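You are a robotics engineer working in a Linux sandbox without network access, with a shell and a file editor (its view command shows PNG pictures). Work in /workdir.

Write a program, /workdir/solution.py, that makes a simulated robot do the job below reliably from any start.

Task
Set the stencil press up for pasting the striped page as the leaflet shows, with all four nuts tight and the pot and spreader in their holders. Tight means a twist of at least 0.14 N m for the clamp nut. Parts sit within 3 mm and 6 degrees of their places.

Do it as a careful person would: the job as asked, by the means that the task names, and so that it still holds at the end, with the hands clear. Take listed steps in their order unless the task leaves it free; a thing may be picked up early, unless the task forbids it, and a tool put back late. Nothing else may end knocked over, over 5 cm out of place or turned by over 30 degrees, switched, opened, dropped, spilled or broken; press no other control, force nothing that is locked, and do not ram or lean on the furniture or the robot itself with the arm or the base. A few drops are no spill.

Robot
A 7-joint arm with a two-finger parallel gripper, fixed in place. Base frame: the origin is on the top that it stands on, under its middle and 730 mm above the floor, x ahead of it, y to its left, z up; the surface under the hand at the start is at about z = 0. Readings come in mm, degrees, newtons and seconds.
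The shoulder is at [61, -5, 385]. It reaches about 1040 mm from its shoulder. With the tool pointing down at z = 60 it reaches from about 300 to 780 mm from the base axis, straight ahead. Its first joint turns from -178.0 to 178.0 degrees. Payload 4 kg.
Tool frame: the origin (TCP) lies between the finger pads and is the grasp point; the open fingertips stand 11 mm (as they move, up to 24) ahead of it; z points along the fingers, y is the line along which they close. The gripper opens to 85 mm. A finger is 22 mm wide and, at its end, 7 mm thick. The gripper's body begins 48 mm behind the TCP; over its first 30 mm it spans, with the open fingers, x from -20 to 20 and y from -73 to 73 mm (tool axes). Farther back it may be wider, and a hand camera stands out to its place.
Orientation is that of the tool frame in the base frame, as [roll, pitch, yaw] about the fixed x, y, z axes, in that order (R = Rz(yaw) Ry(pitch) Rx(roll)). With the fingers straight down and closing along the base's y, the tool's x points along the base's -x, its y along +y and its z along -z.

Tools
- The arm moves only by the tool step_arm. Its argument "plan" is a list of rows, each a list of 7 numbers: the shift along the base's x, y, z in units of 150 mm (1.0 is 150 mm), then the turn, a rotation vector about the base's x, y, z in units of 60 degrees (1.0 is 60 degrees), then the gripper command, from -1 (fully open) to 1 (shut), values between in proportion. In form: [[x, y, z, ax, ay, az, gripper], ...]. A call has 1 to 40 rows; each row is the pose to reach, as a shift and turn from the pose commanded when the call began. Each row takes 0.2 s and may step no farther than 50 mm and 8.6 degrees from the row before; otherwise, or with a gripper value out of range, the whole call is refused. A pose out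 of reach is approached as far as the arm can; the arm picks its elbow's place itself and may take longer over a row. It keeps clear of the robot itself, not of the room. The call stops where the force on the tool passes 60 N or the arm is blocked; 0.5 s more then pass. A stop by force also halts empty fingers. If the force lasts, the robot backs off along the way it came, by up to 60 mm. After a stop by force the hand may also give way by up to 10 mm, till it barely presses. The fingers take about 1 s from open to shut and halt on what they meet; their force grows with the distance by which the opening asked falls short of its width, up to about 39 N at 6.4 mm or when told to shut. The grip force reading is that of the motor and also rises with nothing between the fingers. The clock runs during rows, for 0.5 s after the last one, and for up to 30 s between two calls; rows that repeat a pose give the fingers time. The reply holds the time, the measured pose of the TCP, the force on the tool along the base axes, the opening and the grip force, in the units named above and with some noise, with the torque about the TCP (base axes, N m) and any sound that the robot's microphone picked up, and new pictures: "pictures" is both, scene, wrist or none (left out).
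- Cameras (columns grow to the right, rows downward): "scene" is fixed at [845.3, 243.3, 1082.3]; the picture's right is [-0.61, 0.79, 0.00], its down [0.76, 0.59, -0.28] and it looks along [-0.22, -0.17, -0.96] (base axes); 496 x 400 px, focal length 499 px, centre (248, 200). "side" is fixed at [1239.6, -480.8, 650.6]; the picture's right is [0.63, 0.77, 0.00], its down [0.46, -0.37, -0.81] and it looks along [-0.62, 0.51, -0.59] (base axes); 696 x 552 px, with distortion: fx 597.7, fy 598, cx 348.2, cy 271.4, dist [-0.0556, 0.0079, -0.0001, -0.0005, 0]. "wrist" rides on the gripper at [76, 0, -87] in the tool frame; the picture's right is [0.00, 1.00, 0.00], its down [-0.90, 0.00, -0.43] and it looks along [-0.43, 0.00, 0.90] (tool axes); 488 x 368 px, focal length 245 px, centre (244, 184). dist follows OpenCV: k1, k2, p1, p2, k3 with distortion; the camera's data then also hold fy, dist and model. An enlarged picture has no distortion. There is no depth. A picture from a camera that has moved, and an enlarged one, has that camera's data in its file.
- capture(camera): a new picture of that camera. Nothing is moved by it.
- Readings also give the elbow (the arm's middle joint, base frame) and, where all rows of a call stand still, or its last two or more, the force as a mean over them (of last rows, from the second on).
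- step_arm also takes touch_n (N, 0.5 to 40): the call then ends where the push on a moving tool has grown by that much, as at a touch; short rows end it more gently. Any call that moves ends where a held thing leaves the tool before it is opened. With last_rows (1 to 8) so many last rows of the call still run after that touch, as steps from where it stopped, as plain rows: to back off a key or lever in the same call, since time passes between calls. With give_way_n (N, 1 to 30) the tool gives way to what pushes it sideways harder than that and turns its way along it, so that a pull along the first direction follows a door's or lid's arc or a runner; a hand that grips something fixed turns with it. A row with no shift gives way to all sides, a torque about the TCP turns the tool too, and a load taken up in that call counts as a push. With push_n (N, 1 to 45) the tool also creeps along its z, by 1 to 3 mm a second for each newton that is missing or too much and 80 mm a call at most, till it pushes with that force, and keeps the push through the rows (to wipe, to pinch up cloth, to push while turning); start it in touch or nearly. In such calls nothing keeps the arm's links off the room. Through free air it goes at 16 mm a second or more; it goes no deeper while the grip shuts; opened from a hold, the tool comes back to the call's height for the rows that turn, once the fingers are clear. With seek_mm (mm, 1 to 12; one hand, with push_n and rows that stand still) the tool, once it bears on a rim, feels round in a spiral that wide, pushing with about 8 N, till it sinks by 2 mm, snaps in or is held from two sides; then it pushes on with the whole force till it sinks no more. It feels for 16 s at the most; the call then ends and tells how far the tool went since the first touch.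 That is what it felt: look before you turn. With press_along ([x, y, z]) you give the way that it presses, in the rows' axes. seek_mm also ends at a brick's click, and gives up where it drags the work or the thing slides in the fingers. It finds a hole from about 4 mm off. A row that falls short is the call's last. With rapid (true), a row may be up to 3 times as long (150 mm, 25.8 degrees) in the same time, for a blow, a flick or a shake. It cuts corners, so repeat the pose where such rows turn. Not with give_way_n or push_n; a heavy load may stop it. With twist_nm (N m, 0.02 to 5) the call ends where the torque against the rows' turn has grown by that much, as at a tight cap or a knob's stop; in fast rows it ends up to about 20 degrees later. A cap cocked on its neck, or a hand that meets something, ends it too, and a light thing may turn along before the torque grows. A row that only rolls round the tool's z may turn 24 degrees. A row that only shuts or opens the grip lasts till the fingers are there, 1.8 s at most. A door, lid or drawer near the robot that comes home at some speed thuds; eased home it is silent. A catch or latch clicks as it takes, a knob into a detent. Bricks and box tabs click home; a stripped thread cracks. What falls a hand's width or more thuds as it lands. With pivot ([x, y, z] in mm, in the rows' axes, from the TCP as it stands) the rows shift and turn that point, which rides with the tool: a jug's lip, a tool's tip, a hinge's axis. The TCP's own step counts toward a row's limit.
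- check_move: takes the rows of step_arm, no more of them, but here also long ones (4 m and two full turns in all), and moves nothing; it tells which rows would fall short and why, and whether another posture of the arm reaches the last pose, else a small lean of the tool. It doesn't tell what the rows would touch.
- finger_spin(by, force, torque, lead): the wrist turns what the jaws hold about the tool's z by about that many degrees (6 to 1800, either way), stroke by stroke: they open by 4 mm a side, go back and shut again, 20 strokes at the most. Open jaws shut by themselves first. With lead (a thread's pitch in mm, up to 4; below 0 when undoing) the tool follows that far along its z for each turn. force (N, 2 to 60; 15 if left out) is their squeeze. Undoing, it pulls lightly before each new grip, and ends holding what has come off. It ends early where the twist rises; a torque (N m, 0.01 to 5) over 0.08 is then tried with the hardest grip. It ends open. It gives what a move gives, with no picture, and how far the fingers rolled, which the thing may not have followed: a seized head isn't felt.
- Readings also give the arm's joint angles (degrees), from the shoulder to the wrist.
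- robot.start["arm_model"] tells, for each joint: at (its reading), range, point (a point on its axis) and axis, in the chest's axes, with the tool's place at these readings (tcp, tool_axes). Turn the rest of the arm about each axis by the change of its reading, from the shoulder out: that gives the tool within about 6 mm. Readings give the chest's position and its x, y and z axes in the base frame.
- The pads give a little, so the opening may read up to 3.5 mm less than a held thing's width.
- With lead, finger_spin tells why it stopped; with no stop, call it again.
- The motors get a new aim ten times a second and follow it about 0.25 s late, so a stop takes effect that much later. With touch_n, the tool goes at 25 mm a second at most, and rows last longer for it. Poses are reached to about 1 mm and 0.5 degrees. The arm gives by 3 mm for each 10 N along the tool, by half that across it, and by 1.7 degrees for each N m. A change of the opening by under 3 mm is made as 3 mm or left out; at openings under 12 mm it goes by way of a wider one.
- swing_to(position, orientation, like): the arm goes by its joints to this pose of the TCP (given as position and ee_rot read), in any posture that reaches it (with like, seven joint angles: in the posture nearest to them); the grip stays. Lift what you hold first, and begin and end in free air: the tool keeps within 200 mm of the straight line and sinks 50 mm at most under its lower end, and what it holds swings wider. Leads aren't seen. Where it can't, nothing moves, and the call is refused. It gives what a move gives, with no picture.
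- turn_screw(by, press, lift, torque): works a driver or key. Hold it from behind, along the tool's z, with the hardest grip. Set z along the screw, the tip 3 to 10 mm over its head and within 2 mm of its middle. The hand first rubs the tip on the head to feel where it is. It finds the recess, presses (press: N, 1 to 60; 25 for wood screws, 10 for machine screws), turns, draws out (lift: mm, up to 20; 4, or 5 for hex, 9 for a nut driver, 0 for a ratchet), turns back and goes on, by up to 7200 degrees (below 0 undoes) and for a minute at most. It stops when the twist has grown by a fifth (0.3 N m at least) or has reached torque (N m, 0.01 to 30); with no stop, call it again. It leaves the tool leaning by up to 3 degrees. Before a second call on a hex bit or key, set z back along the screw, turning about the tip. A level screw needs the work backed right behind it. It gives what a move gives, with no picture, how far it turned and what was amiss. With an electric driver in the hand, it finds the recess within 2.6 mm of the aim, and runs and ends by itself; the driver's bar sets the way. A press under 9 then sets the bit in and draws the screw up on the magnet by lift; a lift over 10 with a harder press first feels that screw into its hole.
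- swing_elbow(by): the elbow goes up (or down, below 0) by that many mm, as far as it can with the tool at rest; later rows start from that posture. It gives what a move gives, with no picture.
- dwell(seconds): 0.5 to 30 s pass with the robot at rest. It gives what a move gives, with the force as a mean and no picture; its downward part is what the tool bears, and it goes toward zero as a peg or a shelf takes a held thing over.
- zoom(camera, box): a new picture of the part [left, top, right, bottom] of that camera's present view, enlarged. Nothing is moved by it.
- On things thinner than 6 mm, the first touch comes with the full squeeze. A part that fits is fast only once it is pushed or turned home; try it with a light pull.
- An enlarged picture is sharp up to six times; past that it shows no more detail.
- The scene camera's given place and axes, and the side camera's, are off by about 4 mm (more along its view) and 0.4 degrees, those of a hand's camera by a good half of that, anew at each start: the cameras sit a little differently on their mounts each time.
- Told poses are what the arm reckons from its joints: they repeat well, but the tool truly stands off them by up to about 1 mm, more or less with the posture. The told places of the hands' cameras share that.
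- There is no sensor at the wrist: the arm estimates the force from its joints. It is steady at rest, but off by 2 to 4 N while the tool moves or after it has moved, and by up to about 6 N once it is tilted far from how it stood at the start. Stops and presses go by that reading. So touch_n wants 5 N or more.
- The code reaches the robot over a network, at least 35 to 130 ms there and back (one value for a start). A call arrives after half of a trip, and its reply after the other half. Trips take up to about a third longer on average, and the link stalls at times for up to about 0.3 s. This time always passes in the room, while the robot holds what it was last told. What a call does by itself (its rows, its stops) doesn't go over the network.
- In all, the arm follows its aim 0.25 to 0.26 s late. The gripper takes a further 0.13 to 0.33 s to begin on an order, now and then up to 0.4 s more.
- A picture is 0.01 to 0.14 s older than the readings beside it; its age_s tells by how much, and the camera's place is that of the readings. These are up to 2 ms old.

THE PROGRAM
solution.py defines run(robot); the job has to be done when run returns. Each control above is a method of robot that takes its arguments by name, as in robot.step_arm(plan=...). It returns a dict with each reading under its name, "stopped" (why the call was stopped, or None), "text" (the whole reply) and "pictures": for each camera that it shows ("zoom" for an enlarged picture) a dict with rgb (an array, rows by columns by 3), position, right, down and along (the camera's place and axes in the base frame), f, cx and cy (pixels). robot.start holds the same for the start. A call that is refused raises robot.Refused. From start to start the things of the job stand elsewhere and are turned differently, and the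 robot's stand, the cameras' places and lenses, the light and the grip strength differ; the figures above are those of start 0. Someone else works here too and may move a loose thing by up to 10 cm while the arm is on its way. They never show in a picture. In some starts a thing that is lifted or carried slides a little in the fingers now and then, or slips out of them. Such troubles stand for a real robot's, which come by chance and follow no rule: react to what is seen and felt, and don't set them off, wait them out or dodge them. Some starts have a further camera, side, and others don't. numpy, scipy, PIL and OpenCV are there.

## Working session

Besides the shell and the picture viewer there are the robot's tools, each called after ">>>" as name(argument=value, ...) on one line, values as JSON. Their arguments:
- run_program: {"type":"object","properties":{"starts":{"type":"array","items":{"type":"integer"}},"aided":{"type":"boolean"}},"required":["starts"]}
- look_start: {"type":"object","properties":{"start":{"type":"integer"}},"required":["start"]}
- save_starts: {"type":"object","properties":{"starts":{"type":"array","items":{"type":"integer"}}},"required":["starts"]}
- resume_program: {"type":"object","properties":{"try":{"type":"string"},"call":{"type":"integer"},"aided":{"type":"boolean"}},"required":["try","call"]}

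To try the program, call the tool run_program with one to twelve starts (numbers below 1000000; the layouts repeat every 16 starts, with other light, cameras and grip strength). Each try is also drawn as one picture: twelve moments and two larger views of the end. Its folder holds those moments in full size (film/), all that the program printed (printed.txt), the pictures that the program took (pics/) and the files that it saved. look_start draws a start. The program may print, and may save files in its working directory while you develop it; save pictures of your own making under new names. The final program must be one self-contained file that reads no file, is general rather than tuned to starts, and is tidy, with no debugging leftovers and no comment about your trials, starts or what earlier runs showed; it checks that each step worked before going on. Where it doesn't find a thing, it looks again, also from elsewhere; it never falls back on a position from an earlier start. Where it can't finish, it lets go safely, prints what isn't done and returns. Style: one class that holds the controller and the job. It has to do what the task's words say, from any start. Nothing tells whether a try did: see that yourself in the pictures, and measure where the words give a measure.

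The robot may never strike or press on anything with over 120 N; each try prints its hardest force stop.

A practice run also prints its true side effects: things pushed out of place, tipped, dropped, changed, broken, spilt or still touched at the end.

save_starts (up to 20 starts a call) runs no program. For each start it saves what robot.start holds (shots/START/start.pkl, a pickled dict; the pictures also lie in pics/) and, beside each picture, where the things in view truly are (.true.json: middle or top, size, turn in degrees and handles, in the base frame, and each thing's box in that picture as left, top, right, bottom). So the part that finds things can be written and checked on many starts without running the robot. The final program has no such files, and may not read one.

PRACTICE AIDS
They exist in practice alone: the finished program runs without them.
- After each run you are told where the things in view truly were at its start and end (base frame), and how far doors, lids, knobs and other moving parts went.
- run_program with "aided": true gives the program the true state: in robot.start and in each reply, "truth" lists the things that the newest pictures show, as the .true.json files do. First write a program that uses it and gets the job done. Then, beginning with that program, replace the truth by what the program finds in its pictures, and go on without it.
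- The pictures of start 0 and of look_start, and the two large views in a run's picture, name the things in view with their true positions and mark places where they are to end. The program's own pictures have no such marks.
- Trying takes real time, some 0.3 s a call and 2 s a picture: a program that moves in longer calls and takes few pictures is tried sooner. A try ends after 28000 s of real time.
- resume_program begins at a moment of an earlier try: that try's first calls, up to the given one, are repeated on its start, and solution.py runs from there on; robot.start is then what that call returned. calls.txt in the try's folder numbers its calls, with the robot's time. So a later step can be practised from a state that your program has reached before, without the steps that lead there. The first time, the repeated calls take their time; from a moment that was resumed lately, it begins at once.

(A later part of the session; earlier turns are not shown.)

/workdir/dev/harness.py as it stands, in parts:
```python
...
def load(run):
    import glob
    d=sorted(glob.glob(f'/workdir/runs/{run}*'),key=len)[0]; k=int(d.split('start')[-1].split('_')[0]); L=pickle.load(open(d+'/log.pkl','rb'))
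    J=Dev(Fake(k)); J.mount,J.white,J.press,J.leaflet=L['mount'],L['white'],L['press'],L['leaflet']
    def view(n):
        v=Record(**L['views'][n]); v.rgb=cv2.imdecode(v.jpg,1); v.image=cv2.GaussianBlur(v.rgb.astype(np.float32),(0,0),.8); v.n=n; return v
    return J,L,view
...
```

View /workdir/runs/020_start19/film.png

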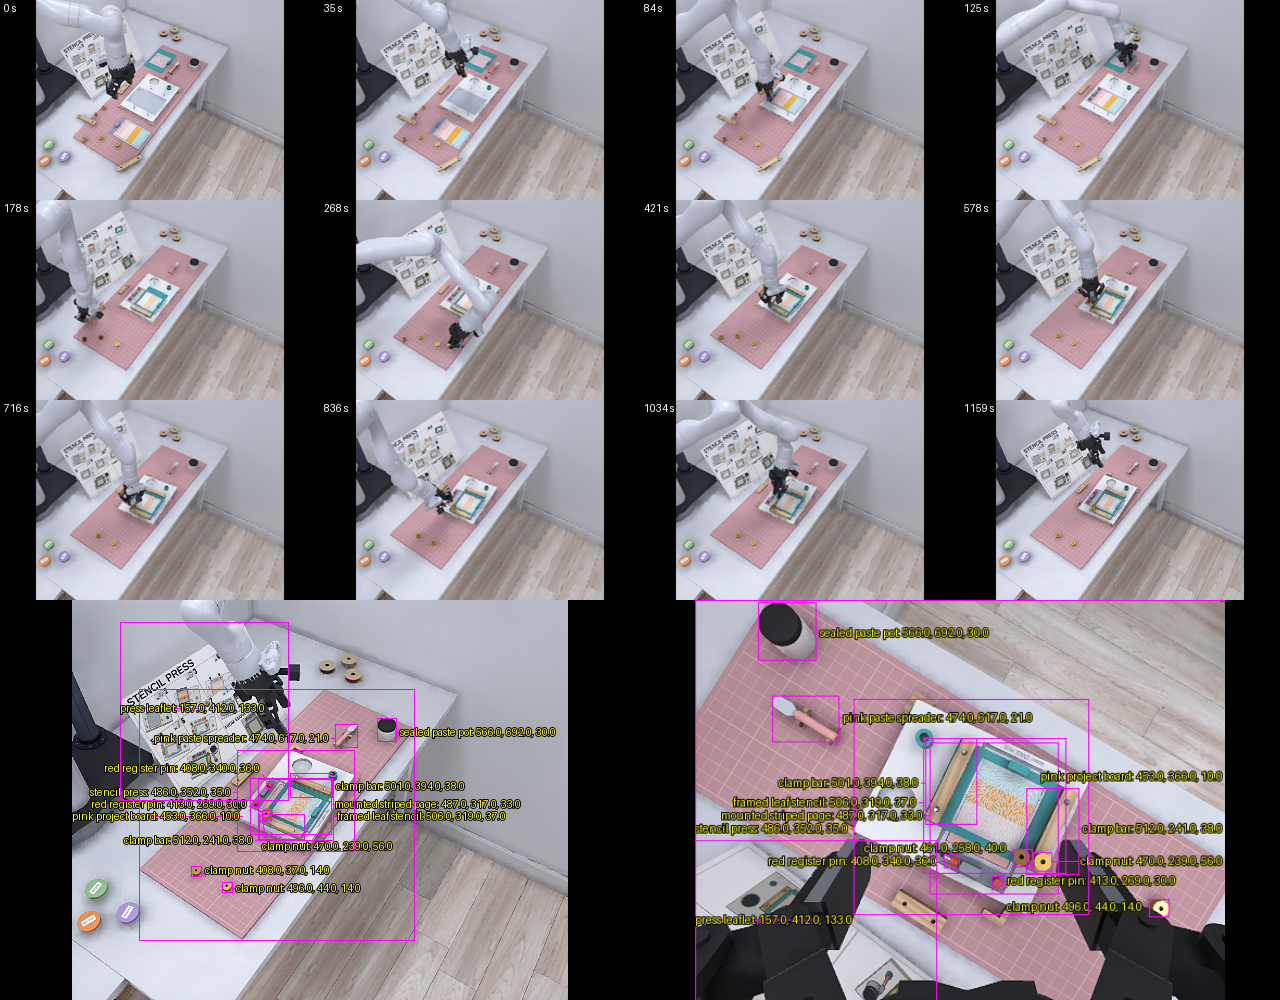

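```bash
cd /workdir && awk '/\[72\] nut/,/\[118\] nut/' runs/020_start19/log.txt | grep -v "^    sight" | cut -c1-230 | head -110
```

```text
  [72] nut 0.87 [-299.68  -81.66   18.75] z[-0.7   0.71  0.  ] yaw -135.1
  gripped t=294.4 F [-0.3, -0.2, -1.0] T [0.02, -0.3, 0.11] op 20.4 gf 26.3 
  elbow 167.6479835990881 569.501383502792 165.98953725097243 None (array([ 0.62, -0.39,  0.28]), array([ 0.21, -0.  , -0.5 ])) [42.9, 86.3, 69.1, 50.3, 109.4, -116.4, -175.3]
  [73] press 0.87 d [0.67 0.76 0.  ] [-0.06  0.   -0.03]
  [74] nut 0.82 [-110.89   23.69   73.99] z[-0.02  0.01  1.  ] yaw -90.5 inhand d [0.23 0.07 0.37] [ 0.71  0.56 -0.6 ]
  [75] press 0.89 d [ 0.18  1.25 -0.09] [-0.07 -0.   -0.05]
  [76] nut 0.82 [-111.06   26.03   56.87] z[-0.01  0.01  1.  ] yaw -90.3 inhand d [ 0.04 -0.01  0.1 ] [ 0.18  0.14 -0.15]
  lined up t=311.1 F [-0.1, -0.2, -0.1] T [0.13, 0.01, 0.13] op 20.4 gf 25.9  off [-0.5  -0.32  6.09]
  lowered t=313.1 F [-2.5, -1.5, 4.9] T [0.27, -0.32, -0.11] op 20.4 gf 25.7  off [ 0.   -0.52  0.49]
  [77] press 0.86 d [-0.14  1.39 -0.15] [-0.08 -0.03 -0.13]
  [78] nut 0.91 [-111.1    25.71   48.72] z[0.   0.01 1.  ] yaw -90.9
gauge [0.   0.01 0.35] [-0.05 -0.24 -0.  ] 0.9101514735197312
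  elbow 174.59202447194764 573.6481197962163 174.59202447194764 None (array([ -7.76,  -1.41, -31.79]), array([ 0.83, -0.53,  0.27])) [43.2, 90.4, 73.9, 48.6, 103.9, -117.6, -175.3]
  elbow 347.10134625510443 465.42219951800894 194.09342676388334 None (array([ -7.37,  -1.39, -31.28]), array([ 0.29, -0.8 ,  0.5 ])) [63.9, 60.9, 50.2, 104.1, 115.7, -48.0, -159.7]
  STRAIGHTEN [63.9, 60.9, 50.2, 104.1, 115.7, -48.0, -159.7]
  [79] press 0.24 d [-2.   -0.37 -0.08] [-0.01 -0.    0.01]
  spun 0.0 0.2 t=339.4 F [-0.1, -0.9, -0.9] T [0.16, -0.22, -0.08] op 0.0 gf 20.8 the grip shut on nothing
  spun 0.0 0.2 t=341.5 F [0.0, -0.7, -0.7] T [0.16, -0.21, -0.09] op 0.0 gf 20.9 the jaws are shut, and hold nothing
  spun 0.0 0.17 t=343.6 F [0.0, -0.7, -0.7] T [0.14, -0.22, -0.08] op 0.0 gf 21.0 the jaws are shut, and hold nothing
  spun 0.0 0.15 t=345.9 F [0.1, -0.8, -0.7] T [0.14, -0.2, -0.08] op 0.0 gf 20.8 the jaws are shut, and hold nothing
  [80] press 0.13 d [-3.78  0.22  0.06] [-0.02  0.01 -1.31]
  [81] nut 0.18 [-111.1    24.     49.55] z[-0. -0.  1.] yaw -90.8
gauge [-0.   -0.1   0.95] [0.05 0.06 0.  ] 0.1762421119561357
  [82] press 0.21 d [-3.36  0.59  0.07] [-0.01  0.01 -1.17]
  [83] nut 0.26 [-111.14   23.99   48.19] z[-0.01 -0.    1.  ] yaw -90.7
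gauge [ 0.01 -0.14 -0.41] [0.42 0.06 0.  ] 0.2568147545674454
  [84] press 0.01 d [-2.23 -0.    0.1 ] [0.   0.02 0.05]
  [85] nut 0.12 [-111.05   23.85   48.11] z[ 0. -0.  1.] yaw -90.8
gauge [ 0.15 -0.05 -0.49] [-0.02  0.08  0.  ] 0.11773601821971216
  elbow 165.77711406117277 482.8564137530833 78.18265355074836 None (array([-0.1 ,  0.07,  0.12]), array([-0.11,  0.22,  0.27])) [-3.4, 46.4, -18.8, 124.9, 76.1, -15.3, -122.4]
  [86] press 0.15 d [-1.48  0.36 -0.11] [-0.01  0.    0.06]
  [87] nut 0.09 [-111.     24.04   50.33] z[0. 0. 1.] yaw -90.8
gauge [-0.04  0.    1.73] [-0.08 -0.13 -0.  ] 0.09062977099778964
  elbow 187.77770823558225 455.35583494235556 22.322624082388643 None (array([-0.07,  0.01, -0.12]), array([ 0.29, -0.06, -0.11])) [29.5, 47.5, -4.6, 100.5, 6.1, 32.0, -67.9]
  [88] press 0.22 d [-1.47 -1.32 -0.01] [ 0.   -0.01  0.22]
  STOP stopped in row 5: the force on the tool changed  [-1.2, -0.1, 0.7] [-110.79   23.37   78.47] z[ 0. -0. -1.] yaw -120.1
  [89] press 0.00 d [-2.02 -0.   -0.03] [-0.   -0.01  0.1 ]
  [90] nut 0.15 [-111.32   24.17   50.05] z[-0.01  0.01  1.  ] yaw -90.6
gauge [-0.17 -0.32  1.45] [ 0.62 -0.3  -0.  ] 0.14581534643328153
  [91] press 0.21 d [-2.46  0.61  0.11] [ 0.01  0.02 -0.28]
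  [92] nut 0.24 [-111.12   24.     48.44] z[-0. -0.  1.] yaw -90.7
gauge [ 0.   -0.12 -0.16] [0.26 0.01 0.  ] 0.23962013247111963
  [93] press 0.01 d [-1.94 -0.    0.08] [0.01 0.01 0.07]
  [94] nut 0.13 [-111.02   23.9    46.74] z[0. 0. 1.] yaw -90.8
gauge [ 0.1  -0.02 -1.86] [-0.07 -0.01 -0.  ] 0.12801607215655064
  elbow 160.6000163018109 483.10115208644913 58.879450583509694 None (array([-0.3 , -0.13, -0.08]), array([-0.06, -0.06,  0.23])) [-0.1, 45.6, -14.1, 125.3, 76.3, -18.7, -123.3]
  [95] press 0.16 d [-1.46  0.13 -0.08] [-0.01 -0.    0.03]
  [96] nut 0.07 [-110.99   23.97   48.83] z[-0. -0.  1.] yaw -90.8
gauge [0.03 0.01 0.23] [0.01 0.03 0.  ] 0.07393202411549847
  elbow 132.2491261364252 455.3222373639367 67.38589558544173 None (array([-0.47, -0.39, -0.22]), array([-0.19,  0.1 , -0.01])) [21.6, 49.2, -17.3, 99.8, 23.5, 34.8, -82.8]
  [97] press 0.21 d [-1.06 -1.39 -0.  ] [-0.01 -0.    0.27]
  STOP stopped in row 5: the force on the tool changed  [-0.8, -0.7, -0.3] [-111.09   23.27   78.37] z[-0.  0. -1.] yaw -120.0
  [98] press 0.00 d [-1.88 -0.   -0.03] [-0.   -0.01  0.1 ]
  [99] nut 0.16 [-111.2    24.1    50.16] z[-0.01  0.    1.  ] yaw -90.5
gauge [-0.1  -0.2   1.56] [ 0.35 -0.08 -0.  ] 0.15758073216439022
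  [100] press 0.16 d [-2.6  0.4  0.1] [ 0.01  0.02 -0.38]
  [101] nut 0.26 [-111.14   23.99   48.31] z[-0.01 -0.    1.  ] yaw -90.8
gauge [ 0.01 -0.14 -0.29] [0.32 0.22 0.  ] 0.26033461121213414
  [102] press 0.01 d [-2.07 -0.    0.08] [0.   0.01 0.08]
  [103] nut 0.12 [-111.03   23.89   47.13] z[-0. -0.  1.] yaw -90.8
gauge [ 0.11 -0.02 -1.47] [0.02 0.1  0.  ] 0.11703215909949816
  elbow 157.67955486473002 482.93864690232806 48.05613812705783 None (array([-0.2 ,  0.07, -0.38]), array([-0.06, -0.06,  0.03])) [2.2, 45.1, -11.1, 125.5, 76.3, -20.8, -124.2]
  [104] press 0.16 d [-1.58 -0.4  -0.11] [-0.01 -0.    0.04]
  [105] nut 0.09 [-110.99   24.02   50.41] z[ 0. -0.  1.] yaw -90.8
gauge [-0.02  0.01  1.81] [-0.07  0.14  0.  ] 0.09212522626996258
  elbow 121.84998916469515 455.296124558368 42.269971138866616 None (array([-0.27,  0.31,  0.28]), array([-0.1 ,  0.05, -0.11])) [26.0, 48.1, -10.3, 100.1, 14.2, 33.1, -75.1]
  [106] press 0.22 d [-0.86 -1.19  0.  ] [-0.01 -0.    0.19]
  STOP stopped in row 5: the force on the tool changed  [0.3, -1.2, 0.8] [-110.99   24.37   78.37] z[-0.  0. -1.] yaw -120.1
  [107] press 0.11 d [-1.84 -0.08 -0.03] [-0.   -0.01  0.1 ]
  [108] nut 0.15 [-111.21   24.11   50.  ] z[-0.01  0.    1.  ] yaw -90.6
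gauge [-0.11 -0.21  1.4 ] [ 0.37 -0.16 -0.  ] 0.14716456115002746
  [109] press 0.17 d [-2.74  0.55  0.12] [ 0.01  0.02 -0.41]
  [110] nut 0.24 [-111.14   24.     48.18] z[-0.  0.  1.] yaw -90.8
gauge [ 0.   -0.14 -0.42] [ 0.14 -0.1  -0.  ] 0.2448278601495382
  [111] press 0.01 d [-1.99 -0.    0.09] [0.01 0.01 0.06]
  [112] nut 0.12 [-111.04   23.88   48.11] z[-0. -0.  1.] yaw -90.8
gauge [ 0.12 -0.04 -0.49] [0.   0.11 0.  ] 0.11828047017564479
  elbow 163.05540758490395 484.24808240498294 67.51218840383753 None (array([-0.  ,  0.17,  0.02]), array([ 0.26, -0.28,  0.26])) [-1.8, 46.1, -16.2, 125.4, 74.5, -17.7, -120.8]
  [113] press 0.19 d [-1.99  1.13 -0.2 ] [-0.01  0.03  0.01]
  [114] nut 0.08 [-110.99   24.01   50.2 ] z[ 0. -0.  1.] yaw -90.8
gauge [-0.01  0.01  1.6 ] [-0.13  0.09  0.  ] 0.08198090731845924
  [115] nut 0.16 [-112.38   24.93   51.78] z[0. 0. 1.] yaw -90.4
  ANEW t 436.0
  elbow 115.5819797531825 307.2632073684074 57.90967790332865 None (array([ 0.47,  0.15, -0.34]), array([0.25, 0.2 , 0.33])) [30.3, 25.3, -21.9, 120.3, 60.1, 32.5, -99.8]
  [117] nut 0.92 [-114.28   39.25   42.53] z[0. 0. 1.] yaw -1.9
MOVE nut t=442.0 cost 0.1 stage False  from tilt 0 post [ 33.  50. 104.  -0.  26. -20.] to tilt 0 post [ 33.  50. 101.  -0.  29. -18.] grip [ 0.  -0.  21.5]
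  elbow 139.31661090894121 445.0751662951912 22.045747928880008 None (array([-0.02, -0.11,  0.14]), array([ 0.31, -0.03, -0.06])) [30.0, 45.5, -4.8, 103.5, 6.3, 31.1, -25.7]
  [118] nut 0.87 [-114.96   42.6    42.75] z[0.01 0.01 1.  ] yaw -2.5
```

```bash
cd /workdir && python3 dev/harness.py 020_start19 73-84 4 400
```

```text
(no output)
```

View /workdir/tmp/v.png

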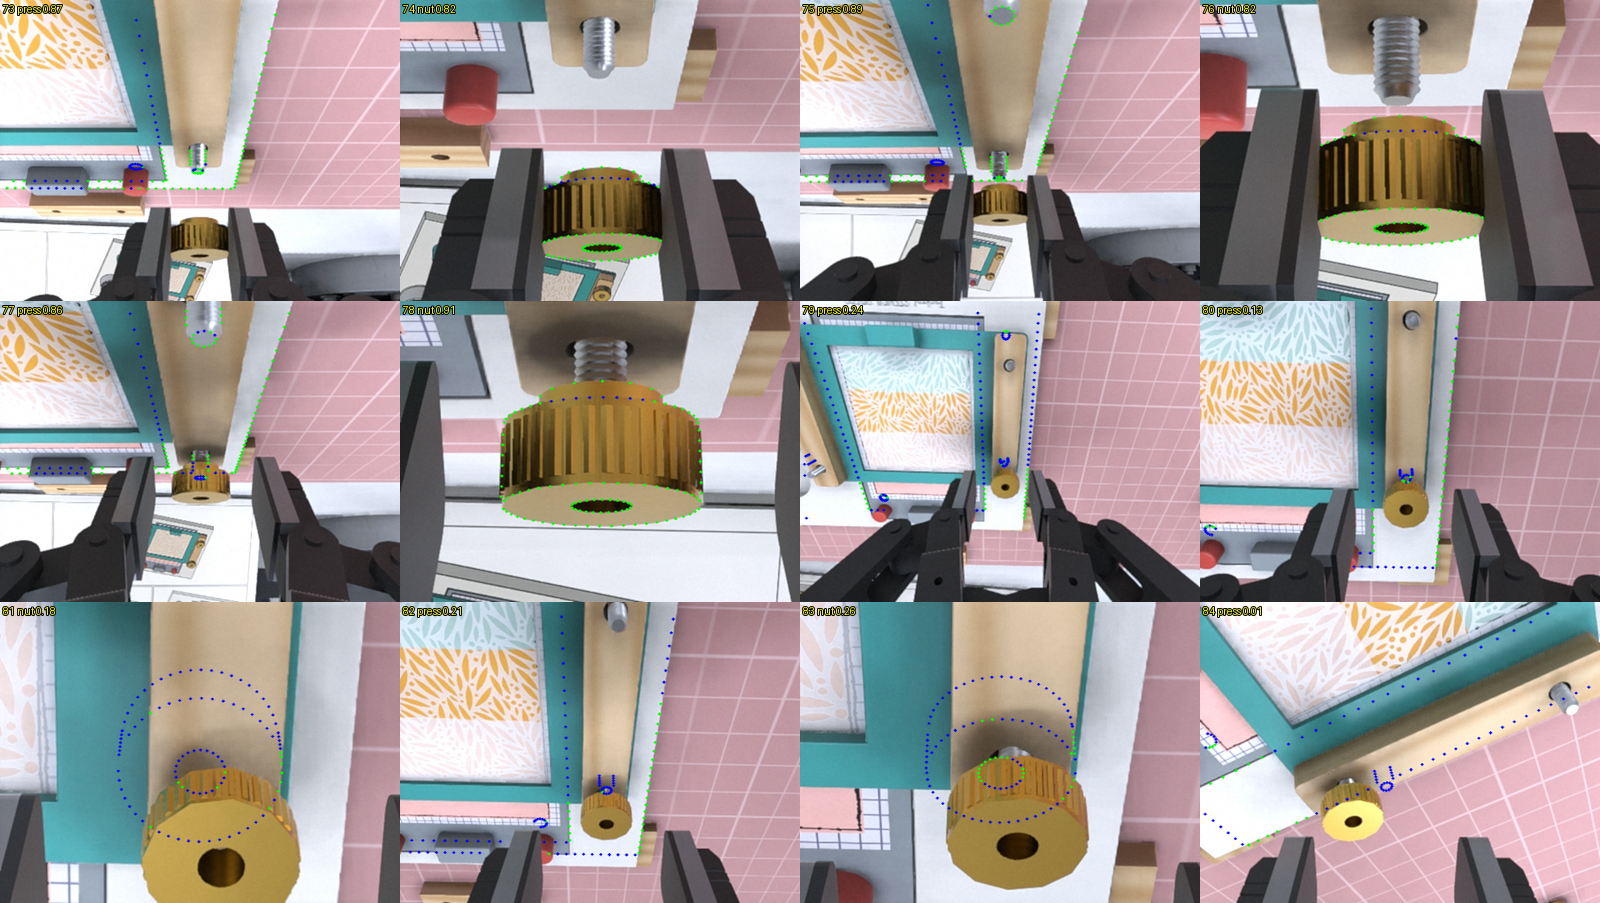

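```bash
cd /workdir && python3 -c "
import pickle; s=pickle.load(open('shots/3/start.pkl','rb')); print(s['arm_model']['range'])"; for r in runs/020_*; do echo $r; grep -B3 "STRAIGHTEN" $r/log.txt | grep "MOVE\|STRAIGHTEN\|elbow" | sed 's/(array(\[\([^]]*\)\]), array(\[[^]]*\]))/<\1>/; s/\([0-9]\.[0-9]\)[0-9]*/\1/g; s/  */ /g; s/stage.*from/from/' | cut -c1-150; done; grep -h "^  elbow" runs/020_*/log.txt | wc -l; grep -n "short\|reach" runs/020_start19/calls.txt | head -5; sed -n 205,222p runs/020_start19/calls.txt
```

```text
[[-175.0, 175.0], [-126.0, 126.0], [-175.0, 175.0], [2.0, 145.0], [-175.0, 175.0], [-117.0, 117.0], [-175.0, 175.0]]
runs/020_start17
runs/020_start18
MOVE bar t=165.6 cost 4.1 from tilt 29 post [-86. 56. 120. -21. 25. 41.] to tilt 0 post [ 1. 55. 92. 0. 34. -46.] grip [-0. -0. 26.0]
 STRAIGHTEN [6.8, 51.3, 12.2, 90.4, -17.0, 41.8, -31.3]
 STRAIGHTEN [-17.2, 42.3, -8.3, 118.8, 17.0, 19.9, -6.2]
MOVE spreader t=1191.9 cost 13.8 from tilt 7 post [ 15. 66. 65. 1. 42. -149.] to tilt 5 post [-39. 53. 107. -4. 24. -52.] grip [ 1.9 -0. 22.9]
 STRAIGHTEN [-51.8, 46.1, -15.5, 109.4, 8.5, 26.9, -56.6]
 STRAIGHTEN [-5.7, 52.4, -13.9, 77.4, 13.8, 51.2, 34.3]
runs/020_start19
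 elbow 174.5 573.6 174.5 None < -7.7, -1.4, -31.7> [43.2, 90.4, 73.9, 48.6, 103.9, -117.6, -175.3]
 elbow 347.1 465.4 194.0 None < -7.3, -1.3, -31.2> [63.9, 60.9, 50.2, 104.1, 115.7, -48.0, -159.7]
 STRAIGHTEN [63.9, 60.9, 50.2, 104.1, 115.7, -48.0, -159.7]
MOVE nut t=447.6 cost 0.1 from tilt 1 post [ 34. 50. 105. 1. 25. -7.] to tilt 0 post [ 33. 50. 101. -0. 29. -18.] grip [ 0. -0. 20.5]
 STRAIGHTEN [29.3, 48.0, -4.8, 100.7, 7.1, 32.5, -23.4]
 STRAIGHTEN [12.0, 42.4, -0.2, 121.7, 24.5, 22.6, 39.5]
runs/020_start21
 STRAIGHTEN [5.5, 44.2, 15.4, 113.0, -24.4, 26.2, -47.9]
MOVE spreader t=1279.1 cost 12.3 from tilt 6 post [20. 65. 70. -6. 49. 8.] to tilt 5 post [23. 66. 66. 1. 53. 7.] grip [ 1.9 -0. 22.9]
 STRAIGHTEN [12.9, 60.7, -14.8, 69.2, 9.2, 54.5, 3.9]
MOVE spreader t=1310.9 cost 13.5 from tilt 8 post [19. 65. 70. -8. 49. 8.] to tilt 5 post [23. 66. 66. 1. 53. 7.] grip [ 1.9 -0. 23.9]
 STRAIGHTEN [28.1, 59.0, 5.2, 70.4, 1.0, 53.5, 4.2]
MOVE spreader t=1343.1 cost 12.9 from tilt 7 post [19. 65. 70. -7. 49. 8.] to tilt 5 post [23. 66. 66. 1. 53. 7.] grip [ 1.9 -0. 22.9]
 STRAIGHTEN [25.3, 59.2, 0.8, 69.7, 3.9, 54.3, 2.7]
runs/020_start25
MOVE spreader t=1206.1 cost 13.6 from tilt 6 post [-38. 51. 117. -2. 7. -52.] to tilt 0 post [-36. 52. 111. -0. 18. -54.] grip [ 2. -0. 23.0]
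 STRAIGHTEN [-39.2, 42.8, -2.2, 116.4, -2.7, 15.7, -49.5]
runs/020_start26
MOVE spreader t=1189.7 cost 14.3 from tilt 10 post [ 55. 75. 43. -2. 53. -145.] to tilt 10 post [ 9. 58. 90. -7. 40. -40.] grip [-2.0 -0. 22.7]
 STRAIGHTEN [19.3, 53.2, 14.8, 88.3, -19.0, 51.2, -26.1]
runs/020_start27
runs/020_start28
144
205 302.6 s zoom
206 302.8 s zoom
207 304.6 s step_arm
208 305.4 s step_arm
209 306.2 s step_arm
210 307.2 s step_arm
211 307.3 s zoom
212 307.5 s zoom
213 308.5 s step_arm
214 309.4 s step_arm
215 310.2 s step_arm
216 311.1 s step_arm
217 313.1 s step_arm
218 314.9 s step_arm
219 315.9 s step_arm
220 316.0 s zoom
221 316.1 s zoom
222 317.1 s swing_elbow
```

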